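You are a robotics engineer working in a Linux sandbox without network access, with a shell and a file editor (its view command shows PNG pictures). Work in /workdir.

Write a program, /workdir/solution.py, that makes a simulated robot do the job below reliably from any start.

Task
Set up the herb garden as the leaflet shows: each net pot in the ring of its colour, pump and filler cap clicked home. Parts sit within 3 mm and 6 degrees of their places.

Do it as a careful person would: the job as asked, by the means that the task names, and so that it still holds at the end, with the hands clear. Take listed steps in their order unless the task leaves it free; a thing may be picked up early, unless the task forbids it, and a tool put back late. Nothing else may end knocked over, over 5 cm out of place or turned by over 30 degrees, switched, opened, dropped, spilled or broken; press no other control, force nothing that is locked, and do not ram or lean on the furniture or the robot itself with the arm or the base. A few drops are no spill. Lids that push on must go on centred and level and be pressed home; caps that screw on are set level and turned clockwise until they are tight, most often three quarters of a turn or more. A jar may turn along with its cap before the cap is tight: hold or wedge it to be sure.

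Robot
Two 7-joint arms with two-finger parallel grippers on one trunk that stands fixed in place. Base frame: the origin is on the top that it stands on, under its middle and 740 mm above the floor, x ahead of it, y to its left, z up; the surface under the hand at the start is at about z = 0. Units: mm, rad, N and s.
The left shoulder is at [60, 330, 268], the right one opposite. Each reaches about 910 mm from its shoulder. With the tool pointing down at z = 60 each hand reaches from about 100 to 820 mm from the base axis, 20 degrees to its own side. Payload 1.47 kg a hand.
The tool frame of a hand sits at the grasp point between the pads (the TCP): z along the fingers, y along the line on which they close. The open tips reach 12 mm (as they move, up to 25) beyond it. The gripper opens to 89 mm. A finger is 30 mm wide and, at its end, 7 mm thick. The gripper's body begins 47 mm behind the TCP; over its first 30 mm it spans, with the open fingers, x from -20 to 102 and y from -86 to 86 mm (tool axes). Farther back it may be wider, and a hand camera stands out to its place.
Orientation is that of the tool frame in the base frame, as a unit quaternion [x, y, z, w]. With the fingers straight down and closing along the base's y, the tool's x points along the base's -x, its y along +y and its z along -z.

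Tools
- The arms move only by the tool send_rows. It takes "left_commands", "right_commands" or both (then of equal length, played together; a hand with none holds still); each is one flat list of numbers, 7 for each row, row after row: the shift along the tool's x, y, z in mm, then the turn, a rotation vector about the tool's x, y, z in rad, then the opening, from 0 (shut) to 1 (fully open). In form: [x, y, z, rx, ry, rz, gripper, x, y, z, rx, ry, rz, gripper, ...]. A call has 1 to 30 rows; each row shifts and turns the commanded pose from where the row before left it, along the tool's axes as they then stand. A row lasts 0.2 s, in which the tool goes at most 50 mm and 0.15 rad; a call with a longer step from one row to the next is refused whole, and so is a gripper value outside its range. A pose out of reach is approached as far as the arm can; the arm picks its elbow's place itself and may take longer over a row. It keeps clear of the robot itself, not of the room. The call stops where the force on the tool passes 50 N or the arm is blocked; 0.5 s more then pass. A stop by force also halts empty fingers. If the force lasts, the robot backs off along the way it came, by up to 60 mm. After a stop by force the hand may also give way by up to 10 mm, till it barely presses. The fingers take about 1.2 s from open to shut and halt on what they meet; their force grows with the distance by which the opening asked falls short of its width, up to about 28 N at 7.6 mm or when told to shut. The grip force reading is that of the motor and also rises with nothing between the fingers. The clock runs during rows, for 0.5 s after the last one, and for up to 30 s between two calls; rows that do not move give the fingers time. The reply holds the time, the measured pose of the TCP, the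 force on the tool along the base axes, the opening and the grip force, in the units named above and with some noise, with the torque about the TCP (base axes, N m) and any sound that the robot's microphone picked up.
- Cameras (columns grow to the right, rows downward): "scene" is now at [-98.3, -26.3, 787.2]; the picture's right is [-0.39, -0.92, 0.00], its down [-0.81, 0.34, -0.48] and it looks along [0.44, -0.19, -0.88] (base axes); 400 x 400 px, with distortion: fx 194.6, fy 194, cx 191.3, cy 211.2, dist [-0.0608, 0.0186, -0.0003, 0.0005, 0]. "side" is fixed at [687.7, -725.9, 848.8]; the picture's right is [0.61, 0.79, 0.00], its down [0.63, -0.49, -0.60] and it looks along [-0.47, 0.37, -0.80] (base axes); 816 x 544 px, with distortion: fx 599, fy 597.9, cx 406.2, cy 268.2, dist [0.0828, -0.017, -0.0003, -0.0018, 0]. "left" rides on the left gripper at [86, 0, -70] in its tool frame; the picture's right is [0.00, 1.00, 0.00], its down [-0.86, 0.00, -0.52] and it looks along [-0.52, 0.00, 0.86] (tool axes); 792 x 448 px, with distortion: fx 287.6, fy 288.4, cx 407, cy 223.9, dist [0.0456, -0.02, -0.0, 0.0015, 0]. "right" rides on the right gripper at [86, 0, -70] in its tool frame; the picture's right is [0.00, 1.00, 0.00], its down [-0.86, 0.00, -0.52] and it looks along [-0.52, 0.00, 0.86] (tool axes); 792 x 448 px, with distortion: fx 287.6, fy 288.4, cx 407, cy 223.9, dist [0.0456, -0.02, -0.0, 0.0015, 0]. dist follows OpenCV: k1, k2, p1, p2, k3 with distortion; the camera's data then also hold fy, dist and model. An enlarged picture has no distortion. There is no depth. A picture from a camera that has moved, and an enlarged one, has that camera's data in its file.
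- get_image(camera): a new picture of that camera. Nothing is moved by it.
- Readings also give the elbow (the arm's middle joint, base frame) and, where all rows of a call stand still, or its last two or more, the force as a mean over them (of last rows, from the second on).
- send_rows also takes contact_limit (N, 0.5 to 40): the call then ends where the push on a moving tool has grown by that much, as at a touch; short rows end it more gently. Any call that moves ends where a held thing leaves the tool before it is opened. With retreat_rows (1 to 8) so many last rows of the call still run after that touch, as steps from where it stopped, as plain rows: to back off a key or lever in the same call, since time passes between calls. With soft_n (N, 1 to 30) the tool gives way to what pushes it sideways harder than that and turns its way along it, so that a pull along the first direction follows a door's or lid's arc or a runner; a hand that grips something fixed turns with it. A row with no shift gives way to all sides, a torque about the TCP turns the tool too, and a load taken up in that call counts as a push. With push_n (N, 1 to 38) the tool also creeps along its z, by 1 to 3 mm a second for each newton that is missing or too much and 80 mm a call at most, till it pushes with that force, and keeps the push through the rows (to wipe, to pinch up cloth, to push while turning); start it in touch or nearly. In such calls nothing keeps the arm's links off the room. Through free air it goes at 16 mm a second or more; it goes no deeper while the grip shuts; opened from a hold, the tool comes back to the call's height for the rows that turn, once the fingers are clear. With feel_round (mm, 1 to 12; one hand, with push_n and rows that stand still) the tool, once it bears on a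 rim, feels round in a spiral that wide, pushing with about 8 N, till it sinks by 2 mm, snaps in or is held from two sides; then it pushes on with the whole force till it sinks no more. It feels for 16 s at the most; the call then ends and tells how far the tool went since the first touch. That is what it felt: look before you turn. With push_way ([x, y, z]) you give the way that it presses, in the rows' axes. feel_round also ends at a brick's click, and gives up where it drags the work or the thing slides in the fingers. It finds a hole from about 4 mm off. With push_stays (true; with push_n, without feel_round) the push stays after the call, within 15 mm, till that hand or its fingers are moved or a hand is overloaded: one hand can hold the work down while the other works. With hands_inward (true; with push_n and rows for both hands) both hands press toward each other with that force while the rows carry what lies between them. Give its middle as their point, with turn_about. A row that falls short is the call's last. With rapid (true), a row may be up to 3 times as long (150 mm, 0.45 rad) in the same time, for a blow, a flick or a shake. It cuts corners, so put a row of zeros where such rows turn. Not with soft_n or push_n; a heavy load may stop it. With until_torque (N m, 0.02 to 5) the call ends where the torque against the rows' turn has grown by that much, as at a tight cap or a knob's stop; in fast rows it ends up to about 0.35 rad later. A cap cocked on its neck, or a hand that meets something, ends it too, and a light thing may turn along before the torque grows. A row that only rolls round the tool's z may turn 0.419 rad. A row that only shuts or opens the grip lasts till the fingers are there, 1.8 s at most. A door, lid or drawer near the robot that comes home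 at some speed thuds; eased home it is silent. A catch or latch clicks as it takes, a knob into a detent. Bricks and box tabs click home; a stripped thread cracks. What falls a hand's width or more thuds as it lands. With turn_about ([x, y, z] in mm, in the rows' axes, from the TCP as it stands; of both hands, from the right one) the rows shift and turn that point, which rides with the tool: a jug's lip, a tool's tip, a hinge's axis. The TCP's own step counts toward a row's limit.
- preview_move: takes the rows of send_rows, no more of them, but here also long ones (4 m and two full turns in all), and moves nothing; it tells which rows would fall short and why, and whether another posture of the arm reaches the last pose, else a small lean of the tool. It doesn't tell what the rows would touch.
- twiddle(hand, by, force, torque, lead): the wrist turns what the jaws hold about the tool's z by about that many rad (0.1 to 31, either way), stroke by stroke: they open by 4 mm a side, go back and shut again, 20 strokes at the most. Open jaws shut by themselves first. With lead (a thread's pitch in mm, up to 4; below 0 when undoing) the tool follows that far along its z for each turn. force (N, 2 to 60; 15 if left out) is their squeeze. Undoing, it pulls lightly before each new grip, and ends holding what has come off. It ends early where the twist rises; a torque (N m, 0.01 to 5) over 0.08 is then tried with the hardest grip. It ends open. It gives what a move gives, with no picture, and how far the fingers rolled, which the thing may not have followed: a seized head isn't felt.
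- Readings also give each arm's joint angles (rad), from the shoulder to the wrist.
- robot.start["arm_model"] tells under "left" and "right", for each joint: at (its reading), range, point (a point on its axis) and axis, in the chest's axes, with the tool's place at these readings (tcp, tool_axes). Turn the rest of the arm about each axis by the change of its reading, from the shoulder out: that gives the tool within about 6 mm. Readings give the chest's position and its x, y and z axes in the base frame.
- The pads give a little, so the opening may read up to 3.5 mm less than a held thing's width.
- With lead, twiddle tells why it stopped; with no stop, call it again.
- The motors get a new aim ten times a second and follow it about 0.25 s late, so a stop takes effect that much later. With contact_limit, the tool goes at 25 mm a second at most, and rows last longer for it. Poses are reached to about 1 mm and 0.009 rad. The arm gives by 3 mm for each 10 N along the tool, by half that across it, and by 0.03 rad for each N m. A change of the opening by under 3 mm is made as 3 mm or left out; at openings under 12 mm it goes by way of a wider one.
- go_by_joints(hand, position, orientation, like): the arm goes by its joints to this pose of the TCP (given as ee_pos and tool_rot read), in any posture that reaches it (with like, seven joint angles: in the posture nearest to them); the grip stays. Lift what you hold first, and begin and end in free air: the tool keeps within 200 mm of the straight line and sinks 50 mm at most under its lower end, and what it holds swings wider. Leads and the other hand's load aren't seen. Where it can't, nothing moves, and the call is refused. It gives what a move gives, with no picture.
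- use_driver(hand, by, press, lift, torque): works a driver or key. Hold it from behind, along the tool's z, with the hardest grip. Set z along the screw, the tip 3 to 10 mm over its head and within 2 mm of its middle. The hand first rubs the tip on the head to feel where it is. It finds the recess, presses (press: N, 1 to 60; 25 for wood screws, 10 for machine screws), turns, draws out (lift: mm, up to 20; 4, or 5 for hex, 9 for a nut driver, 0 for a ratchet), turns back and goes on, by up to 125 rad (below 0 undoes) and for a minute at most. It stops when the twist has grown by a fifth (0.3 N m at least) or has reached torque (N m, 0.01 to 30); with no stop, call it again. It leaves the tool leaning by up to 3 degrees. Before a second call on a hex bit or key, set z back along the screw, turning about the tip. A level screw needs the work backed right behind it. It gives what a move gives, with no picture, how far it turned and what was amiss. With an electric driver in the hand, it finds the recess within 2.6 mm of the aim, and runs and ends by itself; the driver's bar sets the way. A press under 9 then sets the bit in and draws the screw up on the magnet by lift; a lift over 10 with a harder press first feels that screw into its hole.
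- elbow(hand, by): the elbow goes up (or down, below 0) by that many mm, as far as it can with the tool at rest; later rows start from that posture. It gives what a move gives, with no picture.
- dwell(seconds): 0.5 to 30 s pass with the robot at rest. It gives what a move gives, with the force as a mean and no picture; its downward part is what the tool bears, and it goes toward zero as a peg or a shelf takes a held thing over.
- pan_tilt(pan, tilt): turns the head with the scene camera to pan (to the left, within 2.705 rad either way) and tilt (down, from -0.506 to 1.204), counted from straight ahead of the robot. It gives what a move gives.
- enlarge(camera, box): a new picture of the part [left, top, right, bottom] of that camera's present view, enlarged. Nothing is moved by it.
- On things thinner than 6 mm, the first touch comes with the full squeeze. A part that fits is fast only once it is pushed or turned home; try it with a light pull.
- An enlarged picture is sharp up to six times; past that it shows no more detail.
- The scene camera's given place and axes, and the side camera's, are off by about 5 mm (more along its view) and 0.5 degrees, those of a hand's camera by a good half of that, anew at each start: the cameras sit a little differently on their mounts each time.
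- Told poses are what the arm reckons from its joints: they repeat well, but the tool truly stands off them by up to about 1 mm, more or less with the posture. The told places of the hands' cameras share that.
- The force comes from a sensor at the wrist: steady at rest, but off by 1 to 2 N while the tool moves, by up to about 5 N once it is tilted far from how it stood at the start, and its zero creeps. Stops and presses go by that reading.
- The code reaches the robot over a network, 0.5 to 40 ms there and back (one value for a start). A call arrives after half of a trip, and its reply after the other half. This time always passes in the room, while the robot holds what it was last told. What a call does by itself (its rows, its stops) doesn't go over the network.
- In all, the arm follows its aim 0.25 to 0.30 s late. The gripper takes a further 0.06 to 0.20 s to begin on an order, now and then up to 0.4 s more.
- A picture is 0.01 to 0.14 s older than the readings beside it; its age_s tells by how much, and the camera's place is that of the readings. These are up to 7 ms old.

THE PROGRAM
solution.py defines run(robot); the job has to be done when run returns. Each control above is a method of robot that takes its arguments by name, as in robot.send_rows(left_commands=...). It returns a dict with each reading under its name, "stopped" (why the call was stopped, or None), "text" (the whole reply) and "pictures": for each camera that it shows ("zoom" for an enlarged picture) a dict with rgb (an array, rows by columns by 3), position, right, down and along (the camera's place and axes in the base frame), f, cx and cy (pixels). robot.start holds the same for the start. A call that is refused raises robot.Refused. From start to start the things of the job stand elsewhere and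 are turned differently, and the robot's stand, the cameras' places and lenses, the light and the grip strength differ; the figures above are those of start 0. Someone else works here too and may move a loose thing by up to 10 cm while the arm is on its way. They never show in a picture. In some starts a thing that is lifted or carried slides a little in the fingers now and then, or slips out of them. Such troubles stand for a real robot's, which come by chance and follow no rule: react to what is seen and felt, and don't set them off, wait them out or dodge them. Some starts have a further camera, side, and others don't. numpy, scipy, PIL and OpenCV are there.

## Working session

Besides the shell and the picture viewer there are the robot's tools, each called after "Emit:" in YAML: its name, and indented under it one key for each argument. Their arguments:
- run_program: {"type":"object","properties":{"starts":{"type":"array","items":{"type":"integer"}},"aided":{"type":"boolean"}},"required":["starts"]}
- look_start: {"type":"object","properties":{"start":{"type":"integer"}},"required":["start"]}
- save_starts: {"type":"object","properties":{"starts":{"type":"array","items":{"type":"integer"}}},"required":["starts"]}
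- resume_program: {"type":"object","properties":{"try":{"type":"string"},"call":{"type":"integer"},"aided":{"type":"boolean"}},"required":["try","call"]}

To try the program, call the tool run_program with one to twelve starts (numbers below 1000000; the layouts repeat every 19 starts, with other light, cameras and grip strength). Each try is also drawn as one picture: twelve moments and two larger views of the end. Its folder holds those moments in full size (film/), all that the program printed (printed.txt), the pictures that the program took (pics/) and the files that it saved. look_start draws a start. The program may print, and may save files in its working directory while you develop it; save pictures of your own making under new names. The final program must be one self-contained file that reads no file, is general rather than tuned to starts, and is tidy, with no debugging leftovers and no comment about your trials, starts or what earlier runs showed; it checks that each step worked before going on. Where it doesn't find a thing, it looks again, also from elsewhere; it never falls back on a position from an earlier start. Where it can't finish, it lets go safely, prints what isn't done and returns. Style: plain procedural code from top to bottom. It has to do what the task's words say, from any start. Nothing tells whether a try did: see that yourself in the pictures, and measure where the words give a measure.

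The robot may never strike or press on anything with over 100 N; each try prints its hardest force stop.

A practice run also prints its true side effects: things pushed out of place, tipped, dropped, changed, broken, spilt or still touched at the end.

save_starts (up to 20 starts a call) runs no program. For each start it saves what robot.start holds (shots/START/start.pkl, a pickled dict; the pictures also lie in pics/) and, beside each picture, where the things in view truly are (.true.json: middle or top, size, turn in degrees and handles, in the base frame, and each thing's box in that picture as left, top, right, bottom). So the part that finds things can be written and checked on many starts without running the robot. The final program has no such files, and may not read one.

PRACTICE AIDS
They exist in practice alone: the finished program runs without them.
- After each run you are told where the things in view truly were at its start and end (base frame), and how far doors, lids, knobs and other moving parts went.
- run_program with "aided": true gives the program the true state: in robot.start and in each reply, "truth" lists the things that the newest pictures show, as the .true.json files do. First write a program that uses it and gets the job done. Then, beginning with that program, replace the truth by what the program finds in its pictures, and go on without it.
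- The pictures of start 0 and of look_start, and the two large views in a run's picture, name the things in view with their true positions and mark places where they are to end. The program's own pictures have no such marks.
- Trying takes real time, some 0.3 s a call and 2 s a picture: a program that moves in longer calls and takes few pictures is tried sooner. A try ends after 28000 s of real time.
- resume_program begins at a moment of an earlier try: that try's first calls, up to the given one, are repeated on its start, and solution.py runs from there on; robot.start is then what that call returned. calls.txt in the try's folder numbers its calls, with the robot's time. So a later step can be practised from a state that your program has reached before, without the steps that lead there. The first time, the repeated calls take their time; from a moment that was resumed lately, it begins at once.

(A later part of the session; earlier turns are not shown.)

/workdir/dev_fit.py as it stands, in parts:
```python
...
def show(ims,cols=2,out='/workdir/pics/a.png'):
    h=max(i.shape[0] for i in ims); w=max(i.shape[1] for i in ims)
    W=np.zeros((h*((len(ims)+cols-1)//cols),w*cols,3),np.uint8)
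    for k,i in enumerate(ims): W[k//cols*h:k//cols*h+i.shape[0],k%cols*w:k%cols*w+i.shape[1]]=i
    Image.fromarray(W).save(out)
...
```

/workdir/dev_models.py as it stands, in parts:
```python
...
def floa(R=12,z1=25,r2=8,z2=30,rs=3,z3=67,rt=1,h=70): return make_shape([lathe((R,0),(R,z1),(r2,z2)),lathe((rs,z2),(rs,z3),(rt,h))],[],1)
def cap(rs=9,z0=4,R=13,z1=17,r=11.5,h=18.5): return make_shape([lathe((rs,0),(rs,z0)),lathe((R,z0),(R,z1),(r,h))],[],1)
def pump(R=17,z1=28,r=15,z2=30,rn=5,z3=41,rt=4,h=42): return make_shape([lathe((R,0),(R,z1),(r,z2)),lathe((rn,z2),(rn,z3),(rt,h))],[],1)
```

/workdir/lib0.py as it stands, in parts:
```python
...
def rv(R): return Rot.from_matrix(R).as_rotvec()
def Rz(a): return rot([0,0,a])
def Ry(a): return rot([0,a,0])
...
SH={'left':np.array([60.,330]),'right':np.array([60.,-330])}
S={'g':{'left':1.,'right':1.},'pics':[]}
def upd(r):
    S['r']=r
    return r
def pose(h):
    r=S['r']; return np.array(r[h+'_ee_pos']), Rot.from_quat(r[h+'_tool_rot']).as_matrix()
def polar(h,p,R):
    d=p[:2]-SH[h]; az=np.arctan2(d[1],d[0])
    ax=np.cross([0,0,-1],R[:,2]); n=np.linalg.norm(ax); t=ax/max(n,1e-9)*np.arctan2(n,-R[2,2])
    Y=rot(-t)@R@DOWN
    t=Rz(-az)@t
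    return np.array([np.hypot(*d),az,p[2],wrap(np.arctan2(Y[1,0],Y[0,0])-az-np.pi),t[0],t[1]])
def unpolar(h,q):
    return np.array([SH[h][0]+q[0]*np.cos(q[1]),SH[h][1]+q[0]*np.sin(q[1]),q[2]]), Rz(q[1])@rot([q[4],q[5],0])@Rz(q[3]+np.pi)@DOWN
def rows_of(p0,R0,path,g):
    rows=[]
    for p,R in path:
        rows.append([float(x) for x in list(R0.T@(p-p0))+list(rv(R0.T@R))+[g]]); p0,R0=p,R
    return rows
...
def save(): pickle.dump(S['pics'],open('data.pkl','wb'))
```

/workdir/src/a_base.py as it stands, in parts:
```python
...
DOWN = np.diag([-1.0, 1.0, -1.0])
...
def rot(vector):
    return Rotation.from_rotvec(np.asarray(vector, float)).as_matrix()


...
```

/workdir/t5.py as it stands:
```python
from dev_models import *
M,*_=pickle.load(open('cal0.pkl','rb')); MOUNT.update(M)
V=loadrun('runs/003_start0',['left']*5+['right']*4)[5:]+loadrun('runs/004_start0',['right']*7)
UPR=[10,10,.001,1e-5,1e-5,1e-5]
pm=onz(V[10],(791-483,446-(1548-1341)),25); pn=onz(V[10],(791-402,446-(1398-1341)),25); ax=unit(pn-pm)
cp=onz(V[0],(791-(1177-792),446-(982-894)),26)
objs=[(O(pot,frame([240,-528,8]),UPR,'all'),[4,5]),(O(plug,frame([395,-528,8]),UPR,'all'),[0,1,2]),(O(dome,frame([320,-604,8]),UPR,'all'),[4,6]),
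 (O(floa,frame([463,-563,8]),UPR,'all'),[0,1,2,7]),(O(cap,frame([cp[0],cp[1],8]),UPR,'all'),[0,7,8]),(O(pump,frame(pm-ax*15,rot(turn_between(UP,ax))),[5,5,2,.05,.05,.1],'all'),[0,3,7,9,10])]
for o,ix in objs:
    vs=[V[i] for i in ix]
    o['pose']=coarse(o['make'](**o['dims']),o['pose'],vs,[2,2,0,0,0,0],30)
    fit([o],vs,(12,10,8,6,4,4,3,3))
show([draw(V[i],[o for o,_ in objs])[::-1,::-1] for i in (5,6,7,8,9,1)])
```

View /workdir/pics/a.png

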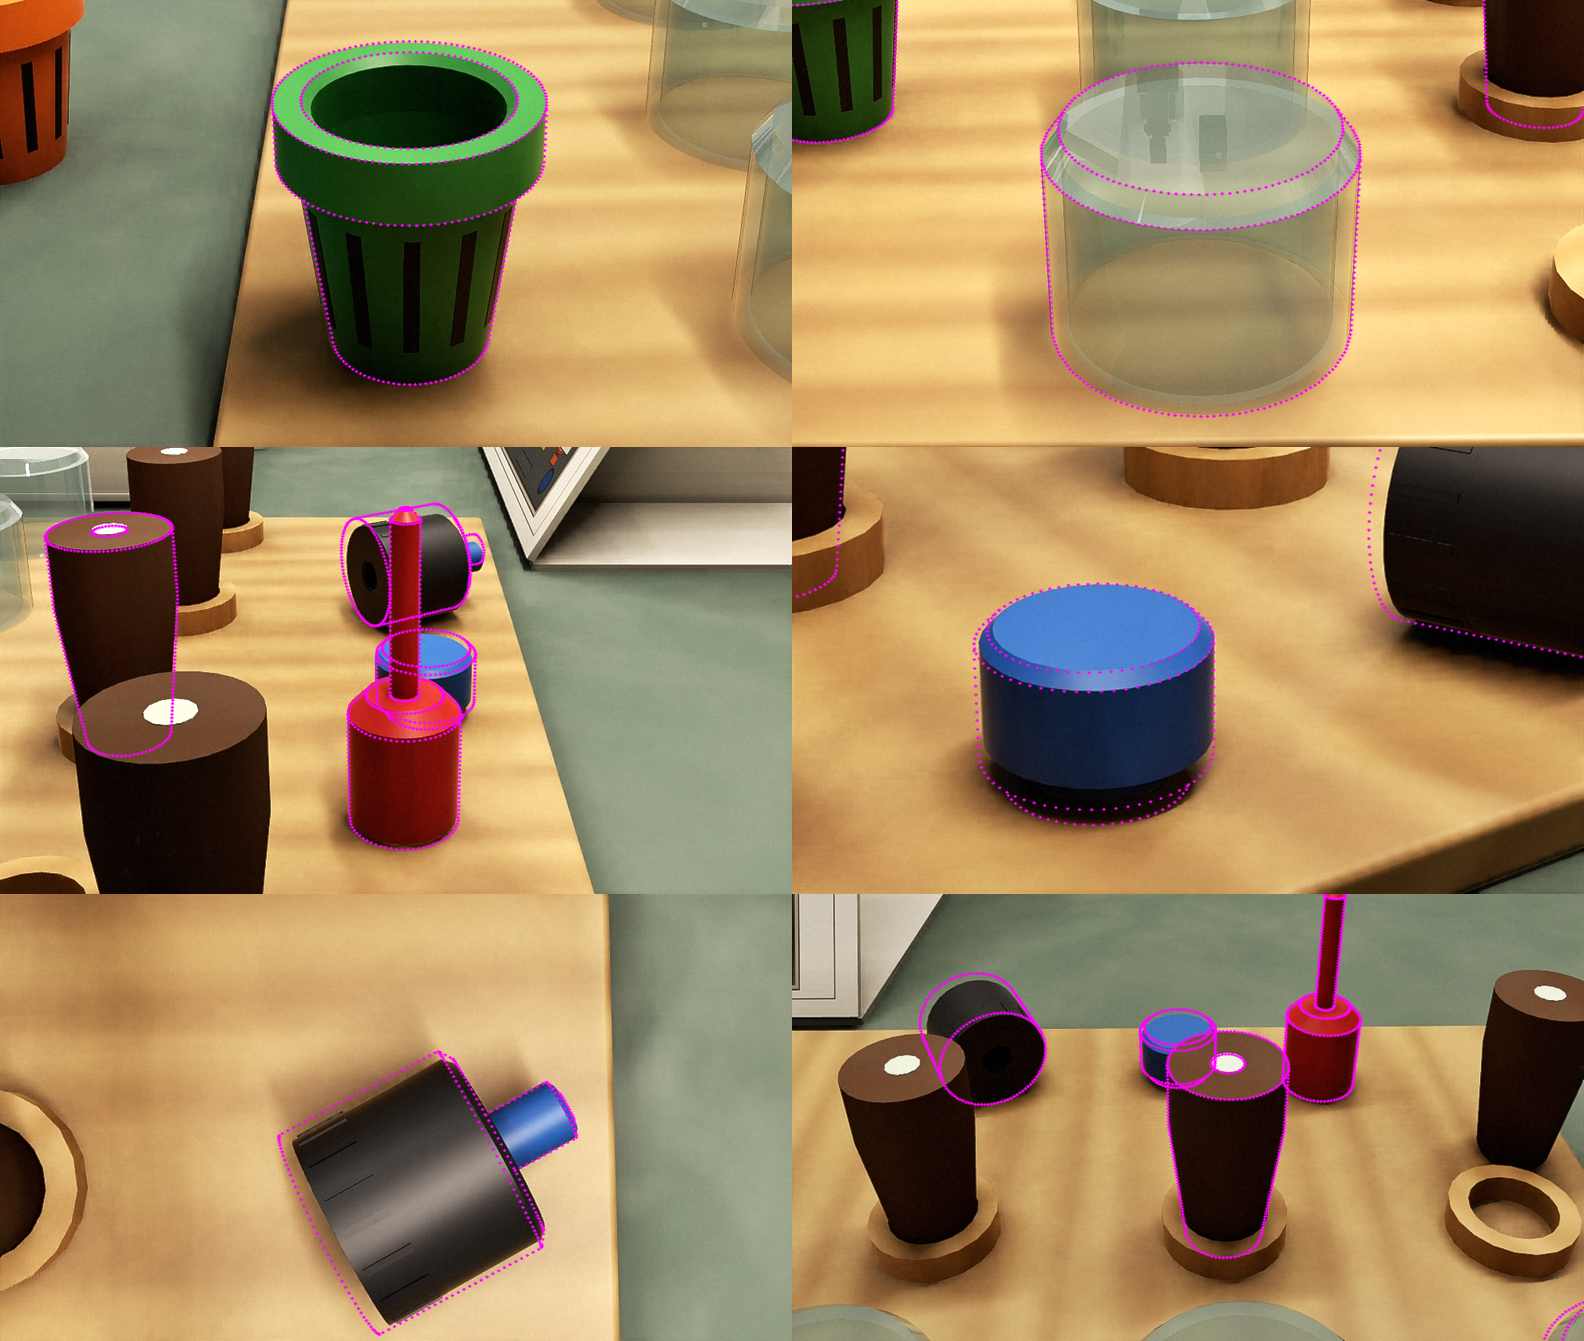

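```bash
cd /workdir; sed -i 's/def cap(rs=9,z0=4,R=13,z1=17,r=11.5,h=18.5)/def cap(rs=8.5,z0=5.5,R=12,z1=16.5,r=10.8,h=18)/; s/def pump(R=17,z1=28,r=15,z2=30,rn=5,z3=41,rt=4,h=42)/def pump(R=16,z1=26.5,r=14.5,z2=28,rn=5,z3=39,rt=4,h=40)/' dev_models.py; sed -i 's/pm-ax\*15/pm-ax*14/; s/(5,6,7,8,9,1)/(8,9)/; s/^for o,ix in objs:/for o,ix in objs[4:]:/;s/\[2,2,0,0,0,0\],30/[1,1,0,0,0,0] if o["make"]==cap else [1,1,1,.02,.02,.02],30/' t5.py; python3 t5.py
```

```text
res [(0.62, 0.38), (0.6, 0.2), (0.36, 0.56)]
cap [ 470.82 -516.05    8.  ] yaw 0.0 lean 0.0 {'rs': 8.89, 'z0': 5.31, 'R': 12.09, 'z1': 16.36, 'r': 10.97, 'h': 18.1}
res [(0.47, 0.71), (0.23, 0.65), (0.56, 0.47), (0.39, 0.37), (0.41, 0.35)]
pump [ 455.42 -458.51   23.11] yaw -62.59 lean 90.48 {'R': 16.07, 'z1': 26.77, 'r': 14.9, 'z2': 27.59, 'rn': 4.74, 'z3': 39.46, 'rt': 3.56, 'h': 39.78}
```

View /workdir/pics/a.png

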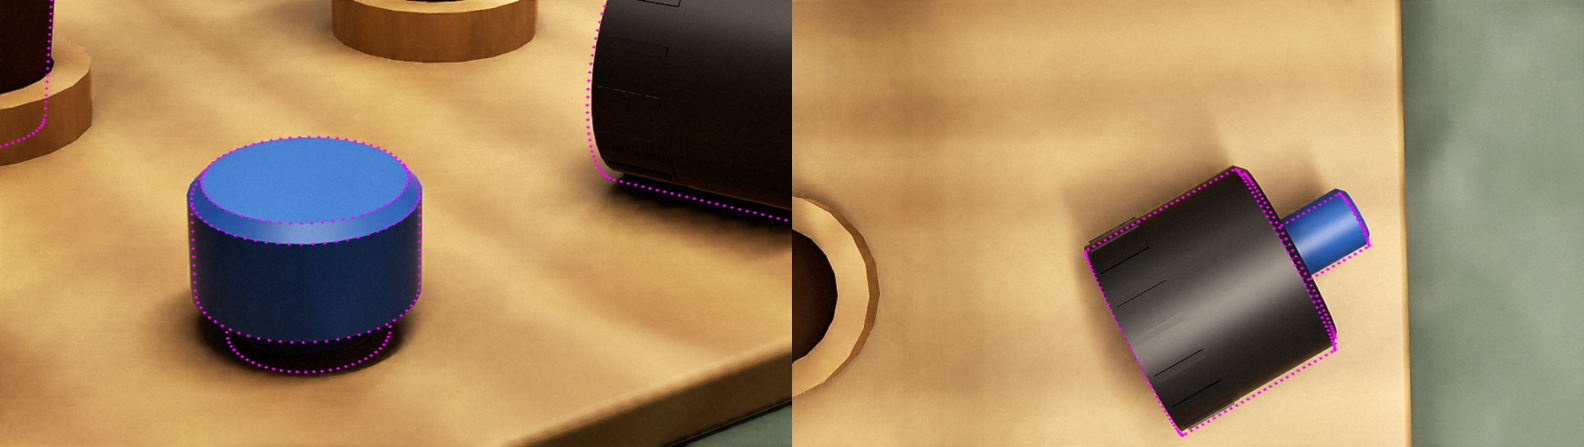

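```bash
cd /workdir; cat > exp1.py <<'E'
exec(open('/workdir/src/a_base.py').read()) if False else None
E
cat lib0.py > solution.py; cat >> solution.py <<'E'
CMD={}
def goto(robot,h,p,R,step=40,settle=1,last=None,**kw):
    g=S['g'][h]
    p0,R0=CMD[h]; p=np.array(p,float)
    a,b=polar(h,p0,R0),polar(h,p,R)
    n=1
    while True:
        path=[unpolar(h,a+(b-a)*(i+1)/n) for i in range(n)]
        rows=rows_of(p0,R0,path,g); A=np.array(rows)
        if np.linalg.norm(A[:,:3],axis=1).max()<=step and np.linalg.norm(A[:,3:6],axis=1).max()<0.145: break
        n+=1
    rows+=[[0,0,0,0,0,0,g]]*settle
    for i in range(0,len(rows),30):
        r=upd(robot.send_rows(**{h+'_commands':[x for row in rows[i:i+30] for x in row]},**kw))
        if r['stopped']: print('STOP',r['stopped']); break
    CMD[h]=(p,R)
    q,Q=pose(h); print(h,'to',p.round(1),'n',n,'err',(q-p).round(1),(rv(Q@R.T)*1000).round(),r['time_s'])
def run(robot):
    upd(robot.start)
    for h in SH: CMD[h]=pose(h)
    def shot(h,x,y,z,yaw,pitch):
        goto(robot,h,[x,y,z],Rz(yaw)@Ry(pitch)@DOWN)
        pic=robot.enlarge(camera=h,box=[160,0,650,277])['pictures']['zoom']
        S['pics'].append(dict(pic,hand=h,tag='survey',r={k:v for k,v in S['r'].items() if k not in('pictures','text')}))
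    goto(robot,'left',pose('left')[0]*[1,1,0]+[0,0,380],pose('left')[1])
    goto(robot,'right',pose('right')[0]*[1,1,0]+[0,0,380],pose('right')[1])
    goto(robot,'right',[300,-560,380],Rz(np.pi)@DOWN)
    for h,s in (('left',1),('right',-1)):
        for x,y,pitch in ((300,560,0),(300,330,0),(280,60,0),(410,60,0.3),(410,330,0.3),(410,560,0.3)):
            shot(h,x,s*y,380,np.pi,pitch)
    save()
    if robot.start['left_ee_pos'][0]>319.5 or robot.start['left_ee_pos'][0]<319: return
    R=Rz(np.pi/2)@DOWN; rng=np.random.default_rng(0)
    p=np.array([300,-300,200.])
    goto(robot,'right',p,R)
    for d in (1.2,1.5,2,3,5,10,30):
        for k in range(3):
            v=rng.normal(size=3); v*=d/np.linalg.norm(v); p=p+v
            goto(robot,'right',p,R)
    print('turns')
    for d in (0.003,0.003,0.003,0.003,0.01,0.012,0.02,0.05,0.1):
        v=rng.normal(size=3); v*=d/np.linalg.norm(v); R=rot(v)@R
        goto(robot,'right',p,R)
    print('contact')
    for d in (5,10,20,7,3):
        p=p-[0,0,d]; goto(robot,'right',p,R,contact_limit=5)
    print(S['r']['text'])
    for d in (5,10,20,7,3):
        p=p+[0,0,d]; goto(robot,'right',p,R,step=2)
E
```

```text
(no output)
```

Emit:
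run_program:
  starts: [0,2,17]

```text
start 0: the program ran to its end; ended at 85 s after 68 calls; force stops 0; side effects: none; picture: runs/006_start0/film.png
truly, at the start (base frame, mm): red level float middle [463.0, -563.0, 43.0], turned -177.0 degrees; planting deck middle [234.0, 115.0, 32.0], turned -91.0 degrees; green net pot middle [240.0, -528.0, 30.0], turned -90.0 degrees; seed plug middle [395.0, -376.0, 35.0], turned -90.0 degrees; clear dome middle [320.0, -376.0, 26.0], turned -90.0 degrees; purple net pot middle [203.0, -300.0, 22.0], turned -4.0 degrees; seed plug middle [395.0, -452.0, 35.0], turned -90.0 degrees; clear dome middle [320.0, -452.0, 26.0], turned -90.0 degrees; yellow net pot middle [84.0, -568.0, 22.0], turned -175.0 degrees; seed plug middle [395.0, -528.0, 35.0], turned -90.0 degrees; clear dome middle [320.0, -528.0, 26.0], turned -90.0 degrees; orange net pot middle [151.0, -450.0, 22.0], turned 162.0 degrees; seed plug middle [427.0, -616.0, 35.0], turned 32.0 degrees; clear dome middle [320.0, -604.0, 26.0], turned -90.0 degrees; lamp post middle [427.0, 11.0, 93.0], turned -91.0 degrees; grow lamp middle [372.0, 112.0, 28.0], turned -91.0 degrees
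truly, at the end (base frame, mm): red level float middle [463.0, -563.0, 43.0], turned -177.0 degrees; planting deck middle [234.0, 115.0, 32.0], turned -91.0 degrees; green net pot middle [240.0, -528.0, 30.0], turned -90.0 degrees; seed plug middle [395.0, -376.0, 35.0], turned -90.0 degrees; clear dome middle [320.0, -376.0, 26.0], turned -90.0 degrees; purple net pot middle [203.0, -300.0, 22.0], turned -4.0 degrees; seed plug middle [395.0, -452.0, 35.0], turned -90.0 degrees; clear dome middle [320.0, -452.0, 26.0], turned -90.0 degrees; yellow net pot middle [84.0, -568.0, 22.0], turned -175.0 degrees; seed plug middle [395.0, -528.0, 35.0], turned -90.0 degrees; clear dome middle [320.0, -528.0, 26.0], turned -90.0 degrees; orange net pot middle [151.0, -450.0, 22.0], turned 162.0 degrees; seed plug middle [427.0, -616.0, 35.0], turned 32.0 degrees; clear dome middle [320.0, -604.0, 26.0], turned -90.0 degrees; lamp post middle [427.0, 11.0, 93.0], turned -91.0 degrees; grow lamp middle [372.0, 112.0, 28.0], turned -91.0 degrees
-6.  3.] 58.0
right to [ 273.1 -282.6  232. ] n 1 err [-0.9 -0.5  0.4] [ 3. -3.  3.] 59.0
right to [ 286.8 -305.9  219. ] n 1 err [-1.  -0.5  1. ] [ 4. -1.  3.] 60.0
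right to [ 280.7 -322.3  243.4] n 1 err [-1.  -0.5  0.2] [ 4. -1.  3.] 61.0
turns
right to [ 280.7 -322.3  243.4] n 1 err [-1.  -0.5  0.2] [ 7. -3.  4.] 62.0
right to [ 280.7 -322.3  243.4] n 1 err [-1.  -0.5  0.2] [ 4. -5.  3.] 63.0
right to [ 280.7 -322.3  243.4] n 1 err [-1.  -0.3  0.2] [ 0. -1.  2.] 64.0
right to [ 280.7 -322.3  243.4] n 1 err [-1.  -0.4  0.2] [-1.  0. -0.] 65.0
right to [ 280.7 -322.3  243.4] n 1 err [-1.  -0.4  0.2] [ 6.  4. -6.] 66.0
right to [ 280.7 -322.3  243.4] n 1 err [-0.8 -0.3  0.1] [0. 1. 2.] 67.0
right to [ 280.7 -322.3  243.4] n 1 err [-0.9 -0.3  0.1] [7. 1. 1.] 68.0
right to [ 280.7 -322.3  243.4] n 1 err [-0.9 -0.5  0.2] [ 6. -3. -1.] 69.0
right to [ 280.7 -322.3  243.4] n 1 err [-0.7 -0.2  0.3] [ 1. -3. -3.] 70.0
contact
right to [ 280.7 -322.3  238.4] n 1 err [-1.1 -0.4  0.4] [-0. -2. -3.] 71.0
right to [ 280.7 -322.3  228.4] n 1 err [-0.8 -0.1  0.7] [-2. -3. -3.] 72.2
right to [ 280.7 -322.3  208.4] n 1 err [-0.9 -0.2  0.3] [-0. -2. -3.] 73.8
right to [ 280.7 -322.3  201.4] n 1 err [-0.9 -0.3  0.4] [-2. -3. -3.] 74.9
right to [ 280.7 -322.3  198.4] n 1 err [-0.8 -0.5  0.5] [-2. -3. -3.] 75.9
time_s: 75.9
left_ee_pos: [410.0, 560.4, 379.9]
left_tool_rot: [0.989, 0.001, 0.149, 0.0]
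left_force: [0.0, 0.0, 0.7]
left_ft_torque: [0.03, 0.03, -0.01]
left_gripper_width: 88.8
left_grip_force: 0.0
left_joint angles: [-0.412, -0.4, -0.211, 2.07, 0.094, 1.22, -0.637]
left_elbow: [-5.1, 313.1, 558.0]
right_ee_pos: [279.9, -322.8, 198.9]
right_tool_rot: [0.736, -0.677, 0.007, -0.003]
right_force: [0.4, -0.3, 0.1]
right_ft_torque: [0.04, 0.06, -0.01]
right_gripper_width: 88.8
right_grip_force: 0.0
right_joint angles: [-0.838, -1.237, 0.675, 2.798, 0.639, 1.499, 0.862]
right_elbow: [-92.0, -111.9, 403.0]
right joints allow a turn about the tool's z of: [0.175, -5.76]
chest position: [-0.1, -0.0, 268.0]
chest axes: [[1.0, 0.0, 0.0], [0.0, 1.0, 0.0], [0.0, 0.0, 1.0]]
head pan, tilt: [-0.401, 1.066]
right to [ 280.7 -322.3  203.4] n 3 err [-0.9 -0.5  0.9] [-2. -3. -3.] 77.3
right to [ 280.7 -322.3  213.4] n 5 err [-0.9 -0.2  0.6] [ 1. -1. -3.] 79.1
right to [ 280.7 -322.3  233.4] n 10 err [-0.9  0.1  0.5] [-0. -5. -3.] 81.9
right to [ 280.7 -322.3  240.4] n 4 err [-1.2 -0.1  0.9] [-0. -5. -3.] 83.5
right to [ 280.7 -322.3  243.4] n 2 err [-1.3 -0.1 -0.2] [-0. -5. -3.] 84.7

start 2: the program ran to its end; ended at 36 s after 27 calls; force stops 0; side effects: none; picture: runs/006_start2/film.png
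truly, at the start (base frame, mm): red level float middle [418.0, -135.0, 43.0], turned 0.0 degrees; planting deck middle [234.0, 410.0, 32.0], turned -84.0 degrees; green net pot middle [169.0, -262.0, 22.0], turned 121.0 degrees; seed plug middle [395.0, -76.0, 35.0], turned -90.0 degrees; clear dome middle [320.0, -76.0, 26.0], turned -90.0 degrees; purple net pot middle [230.0, -58.0, 30.0], turned 76.0 degrees; seed plug middle [422.0, -191.0, 35.0], turned -72.0 degrees; clear dome middle [320.0, -152.0, 26.0], turned -90.0 degrees; yellow net pot middle [240.0, -304.0, 30.0], turned -90.0 degrees; seed plug middle [420.0, -242.0, 35.0], turned -87.0 degrees; clear dome middle [320.0, -228.0, 26.0], turned -90.0 degrees; orange net pot middle [149.0, -105.0, 22.0], turned -132.0 degrees; seed plug middle [366.0, -308.0, 35.0], turned -92.0 degrees; clear dome middle [484.0, -339.0, 23.0], turned -127.0 degrees; lamp post middle [438.0, 330.0, 93.0], turned -84.0 degrees; grow lamp middle [426.0, 436.0, 19.0], turned -22.0 degrees
truly, at the end (base frame, mm): red level float middle [418.0, -135.0, 43.0], turned 0.0 degrees; planting deck middle [234.0, 410.0, 32.0], turned -84.0 degrees; green net pot middle [169.0, -262.0, 22.0], turned 121.0 degrees; seed plug middle [395.0, -76.0, 35.0], turned -90.0 degrees; clear dome middle [320.0, -76.0, 26.0], turned -90.0 degrees; purple net pot middle [230.0, -58.0, 30.0], turned 76.0 degrees; seed plug middle [422.0, -191.0, 35.0], turned -72.0 degrees; clear dome middle [320.0, -152.0, 26.0], turned -90.0 degrees; yellow net pot middle [240.0, -304.0, 30.0], turned -90.0 degrees; seed plug middle [420.0, -242.0, 35.0], turned -87.0 degrees; clear dome middle [320.0, -228.0, 26.0], turned -90.0 degrees; orange net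 pot middle [149.0, -105.0, 22.0], turned -132.0 degrees; seed plug middle [366.0, -308.0, 35.0], turned -92.0 degrees; clear dome middle [484.0, -339.0, 23.0], turned -127.0 degrees; lamp post middle [438.0, 330.0, 93.0], turned -84.0 degrees; grow lamp middle [426.0, 436.0, 19.0], turned -22.0 degrees
left to [463.1  21.4 380. ] n 2 err [-0.4 -0.4 -0.2] [0. 0. 0.] 1.2
right to [ 348.8 -303.6  380. ] n 1 err [-0.7  0.2  0.6] [ 2.  0. -0.] 2.2
right to [ 300. -560.  380.] n 22 err [-0.8 -0.2  0.2] [ 2. -4. -6.] 7.3
left to [300. 560. 380.] n 22 err [0.1 0.  0.2] [-4. -6.  0.] 12.5
left to [300. 330. 380.] n 7 err [ 0.4 -0.3  0.5] [-2.  4. -2.] 14.7
left to [280.  60. 380.] n 9 err [ 0.3 -0.4  1. ] [ 0.  2. -2.] 17.3
left to [410.  60. 380.] n 4 err [0.5 0.  0.4] [1. 3. 4.] 18.9
left to [410. 330. 380.] n 8 err [0.4 0.1 0. ] [-4.  3. -1.] 21.3
left to [410. 560. 380.] n 7 err [ 0.5  0.6 -0.6] [-2.  1. -0.] 23.5
right to [ 300. -560.  380.] n 1 err [-0.5  0.   0.3] [ 2. -4. -4.] 24.5
right to [ 300. -330.  380.] n 7 err [-1.  -0.1  0.2] [-0. -4. -4.] 26.7
right to [280. -60. 380.] n 9 err [-0.8  0.1  0.4] [-0. -2. -4.] 29.3
right to [410. -60. 380.] n 4 err [-0.2 -0.1 -0.2] [-2.  1. -0.] 30.9
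right to [ 410. -330.  380.] n 8 err [-0.6 -0.5 -0.2] [-2. -1. -2.] 33.3
right to [ 410. -560.  380.] n 7 err [-1.1 -1.   0.2] [2. 1. 2.] 35.6

start 17: the program ran to its end; ended at 36 s after 27 calls; force stops 0; side effects: none; picture: runs/006_start17/film.png
truly, at the start (base frame, mm): red level float middle [303.0, -41.0, 43.0], turned 89.0 degrees; planting deck middle [221.0, 475.0, 32.0], turned -90.0 degrees; green net pot middle [119.0, -167.0, 22.0], turned -12.0 degrees; seed plug middle [345.0, -26.0, 35.0], turned -90.0 degrees; clear dome middle [280.0, -100.0, 26.0], turned -16.0 degrees; purple net pot middle [150.0, 243.0, 22.0], turned -102.0 degrees; seed plug middle [371.0, -94.0, 35.0], turned 163.0 degrees; clear dome middle [438.0, -205.0, 26.0], turned 0.0 degrees; yellow net pot middle [163.0, -244.0, 30.0], turned 38.0 degrees; seed plug middle [361.0, -149.0, 35.0], turned 19.0 degrees; clear dome middle [280.0, -189.0, 26.0], turned -1.0 degrees; orange net pot middle [123.0, -84.0, 17.0], turned -118.0 degrees; seed plug middle [404.0, -276.0, 35.0], turned 19.0 degrees; clear dome middle [270.0, -254.0, 26.0], turned -90.0 degrees; lamp post middle [417.0, 376.0, 93.0], turned -90.0 degrees; grow lamp middle [414.0, 503.0, 27.0], turned -141.0 degrees
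truly, at the end (base frame, mm): red level float middle [303.0, -41.0, 43.0], turned 89.0 degrees; planting deck middle [221.0, 475.0, 32.0], turned -90.0 degrees; green net pot middle [119.0, -167.0, 22.0], turned -12.0 degrees; seed plug middle [345.0, -26.0, 35.0], turned -90.0 degrees; clear dome middle [280.0, -100.0, 26.0], turned -16.0 degrees; purple net pot middle [150.0, 243.0, 22.0], turned -102.0 degrees; seed plug middle [371.0, -94.0, 35.0], turned 163.0 degrees; clear dome middle [438.0, -205.0, 26.0], turned 0.0 degrees; yellow net pot middle [163.0, -244.0, 30.0], turned 38.0 degrees; seed plug middle [361.0, -149.0, 35.0], turned 19.0 degrees; clear dome middle [280.0, -189.0, 26.0], turned -1.0 degrees; orange net pot middle [123.0, -84.0, 17.0], turned -118.0 degrees; seed plug middle [404.0, -276.0, 35.0], turned 19.0 degrees; clear dome middle [270.0, -254.0, 26.0], turned -90.0 degrees; lamp post middle [417.0, 376.0, 93.0], turned -90.0 degrees; grow lamp middle [414.0, 503.0, 27.0], turned -141.0 degrees
left to [456.5  74.1 380. ] n 4 err [0.2 0.3 0.6] [-2. -0. -2.] 1.6
right to [ 405.1 -284.1  380. ] n 1 err [ 0.  -0.1 -0.2] [0. 0. 0.] 2.5
right to [ 300. -560.  380.] n 22 err [-1.  -0.2 -0.1] [ 2. -4. -2.] 7.7
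left to [300. 560. 380.] n 22 err [ 0.4  0.3 -0.6] [-4. -2. -2.] 12.9
left to [300. 330. 380.] n 7 err [ 0.6 -0.2 -0.2] [-2.  0. -6.] 15.0
left to [280.  60. 380.] n 9 err [-0.1  0.1  0.5] [ 0.  2. -2.] 17.6
left to [410.  60. 380.] n 4 err [ 0.2  0.2 -0.2] [-4.  3.  1.] 19.2
left to [410. 330. 380.] n 8 err [ 0.4  0.5 -0.3] [ 0.  3. -2.] 21.5
left to [410. 560. 380.] n 7 err [ 0.3  1.3 -0.9] [-1. -1. -4.] 23.9
right to [ 300. -560.  380.] n 1 err [-0.8  0.  -0.1] [ 2. -2.  0.] 24.9
right to [ 300. -330.  380.] n 7 err [-0.3 -0.2  0.3] [-0. -4.  0.] 27.0
right to [280. -60. 380.] n 9 err [-0.1 -0.7  0.3] [-0. -2.  0.] 29.6
right to [410. -60. 380.] n 4 err [ 0.7 -0.9  0.1] [-2.  3. -0.] 31.1
right to [ 410. -330.  380.] n 8 err [-0.4 -0.9 -0.2] [ 3.  3. -6.] 33.5
right to [ 410. -560.  380.] n 7 err [-0.8 -0.7 -0.2] [-2. -1.  2.] 35.7
```

```bash
cd /workdir; sed -n 16,37p runs/006_start0/printed.txt; python3 - <<'E'
from dev_fit import *
P=pickle.load(open('runs/006_start2/data.pkl','rb'))
for p in P[6:]: print(p['r']['right_joint angles'])
show([P[i]['rgb'] for i in (0,1,4,5,6,7,8,10)])
E
```

```text
right to [ 300. -300.  200.] n 12 err [-1.  -0.5  0. ] [ 3. -6.  3.] 40.0
right to [ 300.2 -300.2  201.2] n 1 err [-1.  -0.3  0.1] [ 3. -6.  3.] 41.0
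right to [ 300.4 -301.2  201.8] n 1 err [-0.7 -0.8  0.5] [ 3. -6.  3.] 42.0
right to [ 301.3 -300.6  201.3] n 1 err [-1.2 -0.4  0.8] [ 3. -6.  3.] 43.0
right to [ 300.  -301.2  201.4] n 1 err [-1.4 -0.4  0.4] [ 4. -7.  3.] 44.0
right to [ 298.6 -301.4  200.7] n 1 err [-0.7  0.3  0.2] [ 3. -6.  3.] 45.0
right to [ 297.5 -302.2  200.2] n 1 err [-0.2  0.   0.9] [ 3. -6.  3.] 46.0
right to [ 298.2 -300.4  200. ] n 1 err [-0.5 -0.4  0.9] [ 1. -4.  3.] 47.0
right to [ 300.  -301.2  200.4] n 1 err [-1.1 -0.1  0.6] [ 3. -6.  3.] 48.0
right to [ 301.5 -301.1  199.1] n 1 err [-0.9  0.3  0.9] [ 1. -4.  3.] 49.0
right to [ 298.9 -302.4  199.8] n 1 err [-0.5 -0.   0. ] [ 4. -7.  3.] 50.0
right to [ 296.  -303.   199.3] n 1 err [-0.7 -0.2  0.3] [ 3. -6.  3.] 51.0
right to [ 298.4 -302.   200.9] n 1 err [-1.2  0.4  0.7] [ 3. -6.  3.] 52.0
right to [ 295.2 -302.6  204.7] n 1 err [-0.8 -0.6 -0.1] [ 1. -7.  3.] 53.0
right to [ 298.2 -305.2  207.7] n 1 err [-1.1  0.1  0.3] [ 3. -6.  3.] 54.0
right to [ 302.5 -302.7  208.6] n 1 err [-0.8  0.4  0.3] [ 3. -6.  3.] 55.0
right to [ 301.2 -296.8  216.5] n 1 err [-1.2 -0.3  0.8] [ 4. -7.  3.] 56.0
right to [ 309.2 -291.   218.1] n 1 err [-0.7 -0.4  0.2] [ 3. -6.  3.] 57.0
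right to [ 300.4 -291.   222.9] n 1 err [-0.1 -0.5  0.8] [ 3. -6.  3.] 58.0
right to [ 273.1 -282.6  232. ] n 1 err [-0.9 -0.5  0.4] [ 3. -3.  3.] 59.0
right to [ 286.8 -305.9  219. ] n 1 err [-1.  -0.5  1. ] [ 4. -1.  3.] 60.0
right to [ 280.7 -322.3  243.4] n 1 err [-1.  -0.5  0.2] [ 4. -1.  3.] 61.0
[0.229, -0.668, -0.648, 2.035, -0.382, 1.662, -0.34]
[0.29, -0.801, -0.161, 2.244, -0.115, 1.688, 0.168]
[0.445, -0.456, 0.326, 2.014, 0.141, 1.56, 0.744]
[0.351, -0.323, 0.339, 1.991, -0.089, 1.225, 0.705]
[0.225, -0.684, -0.15, 2.283, -0.133, 1.239, 0.12]
[0.169, -0.522, -0.641, 2.066, -0.183, 1.234, -0.414]
```

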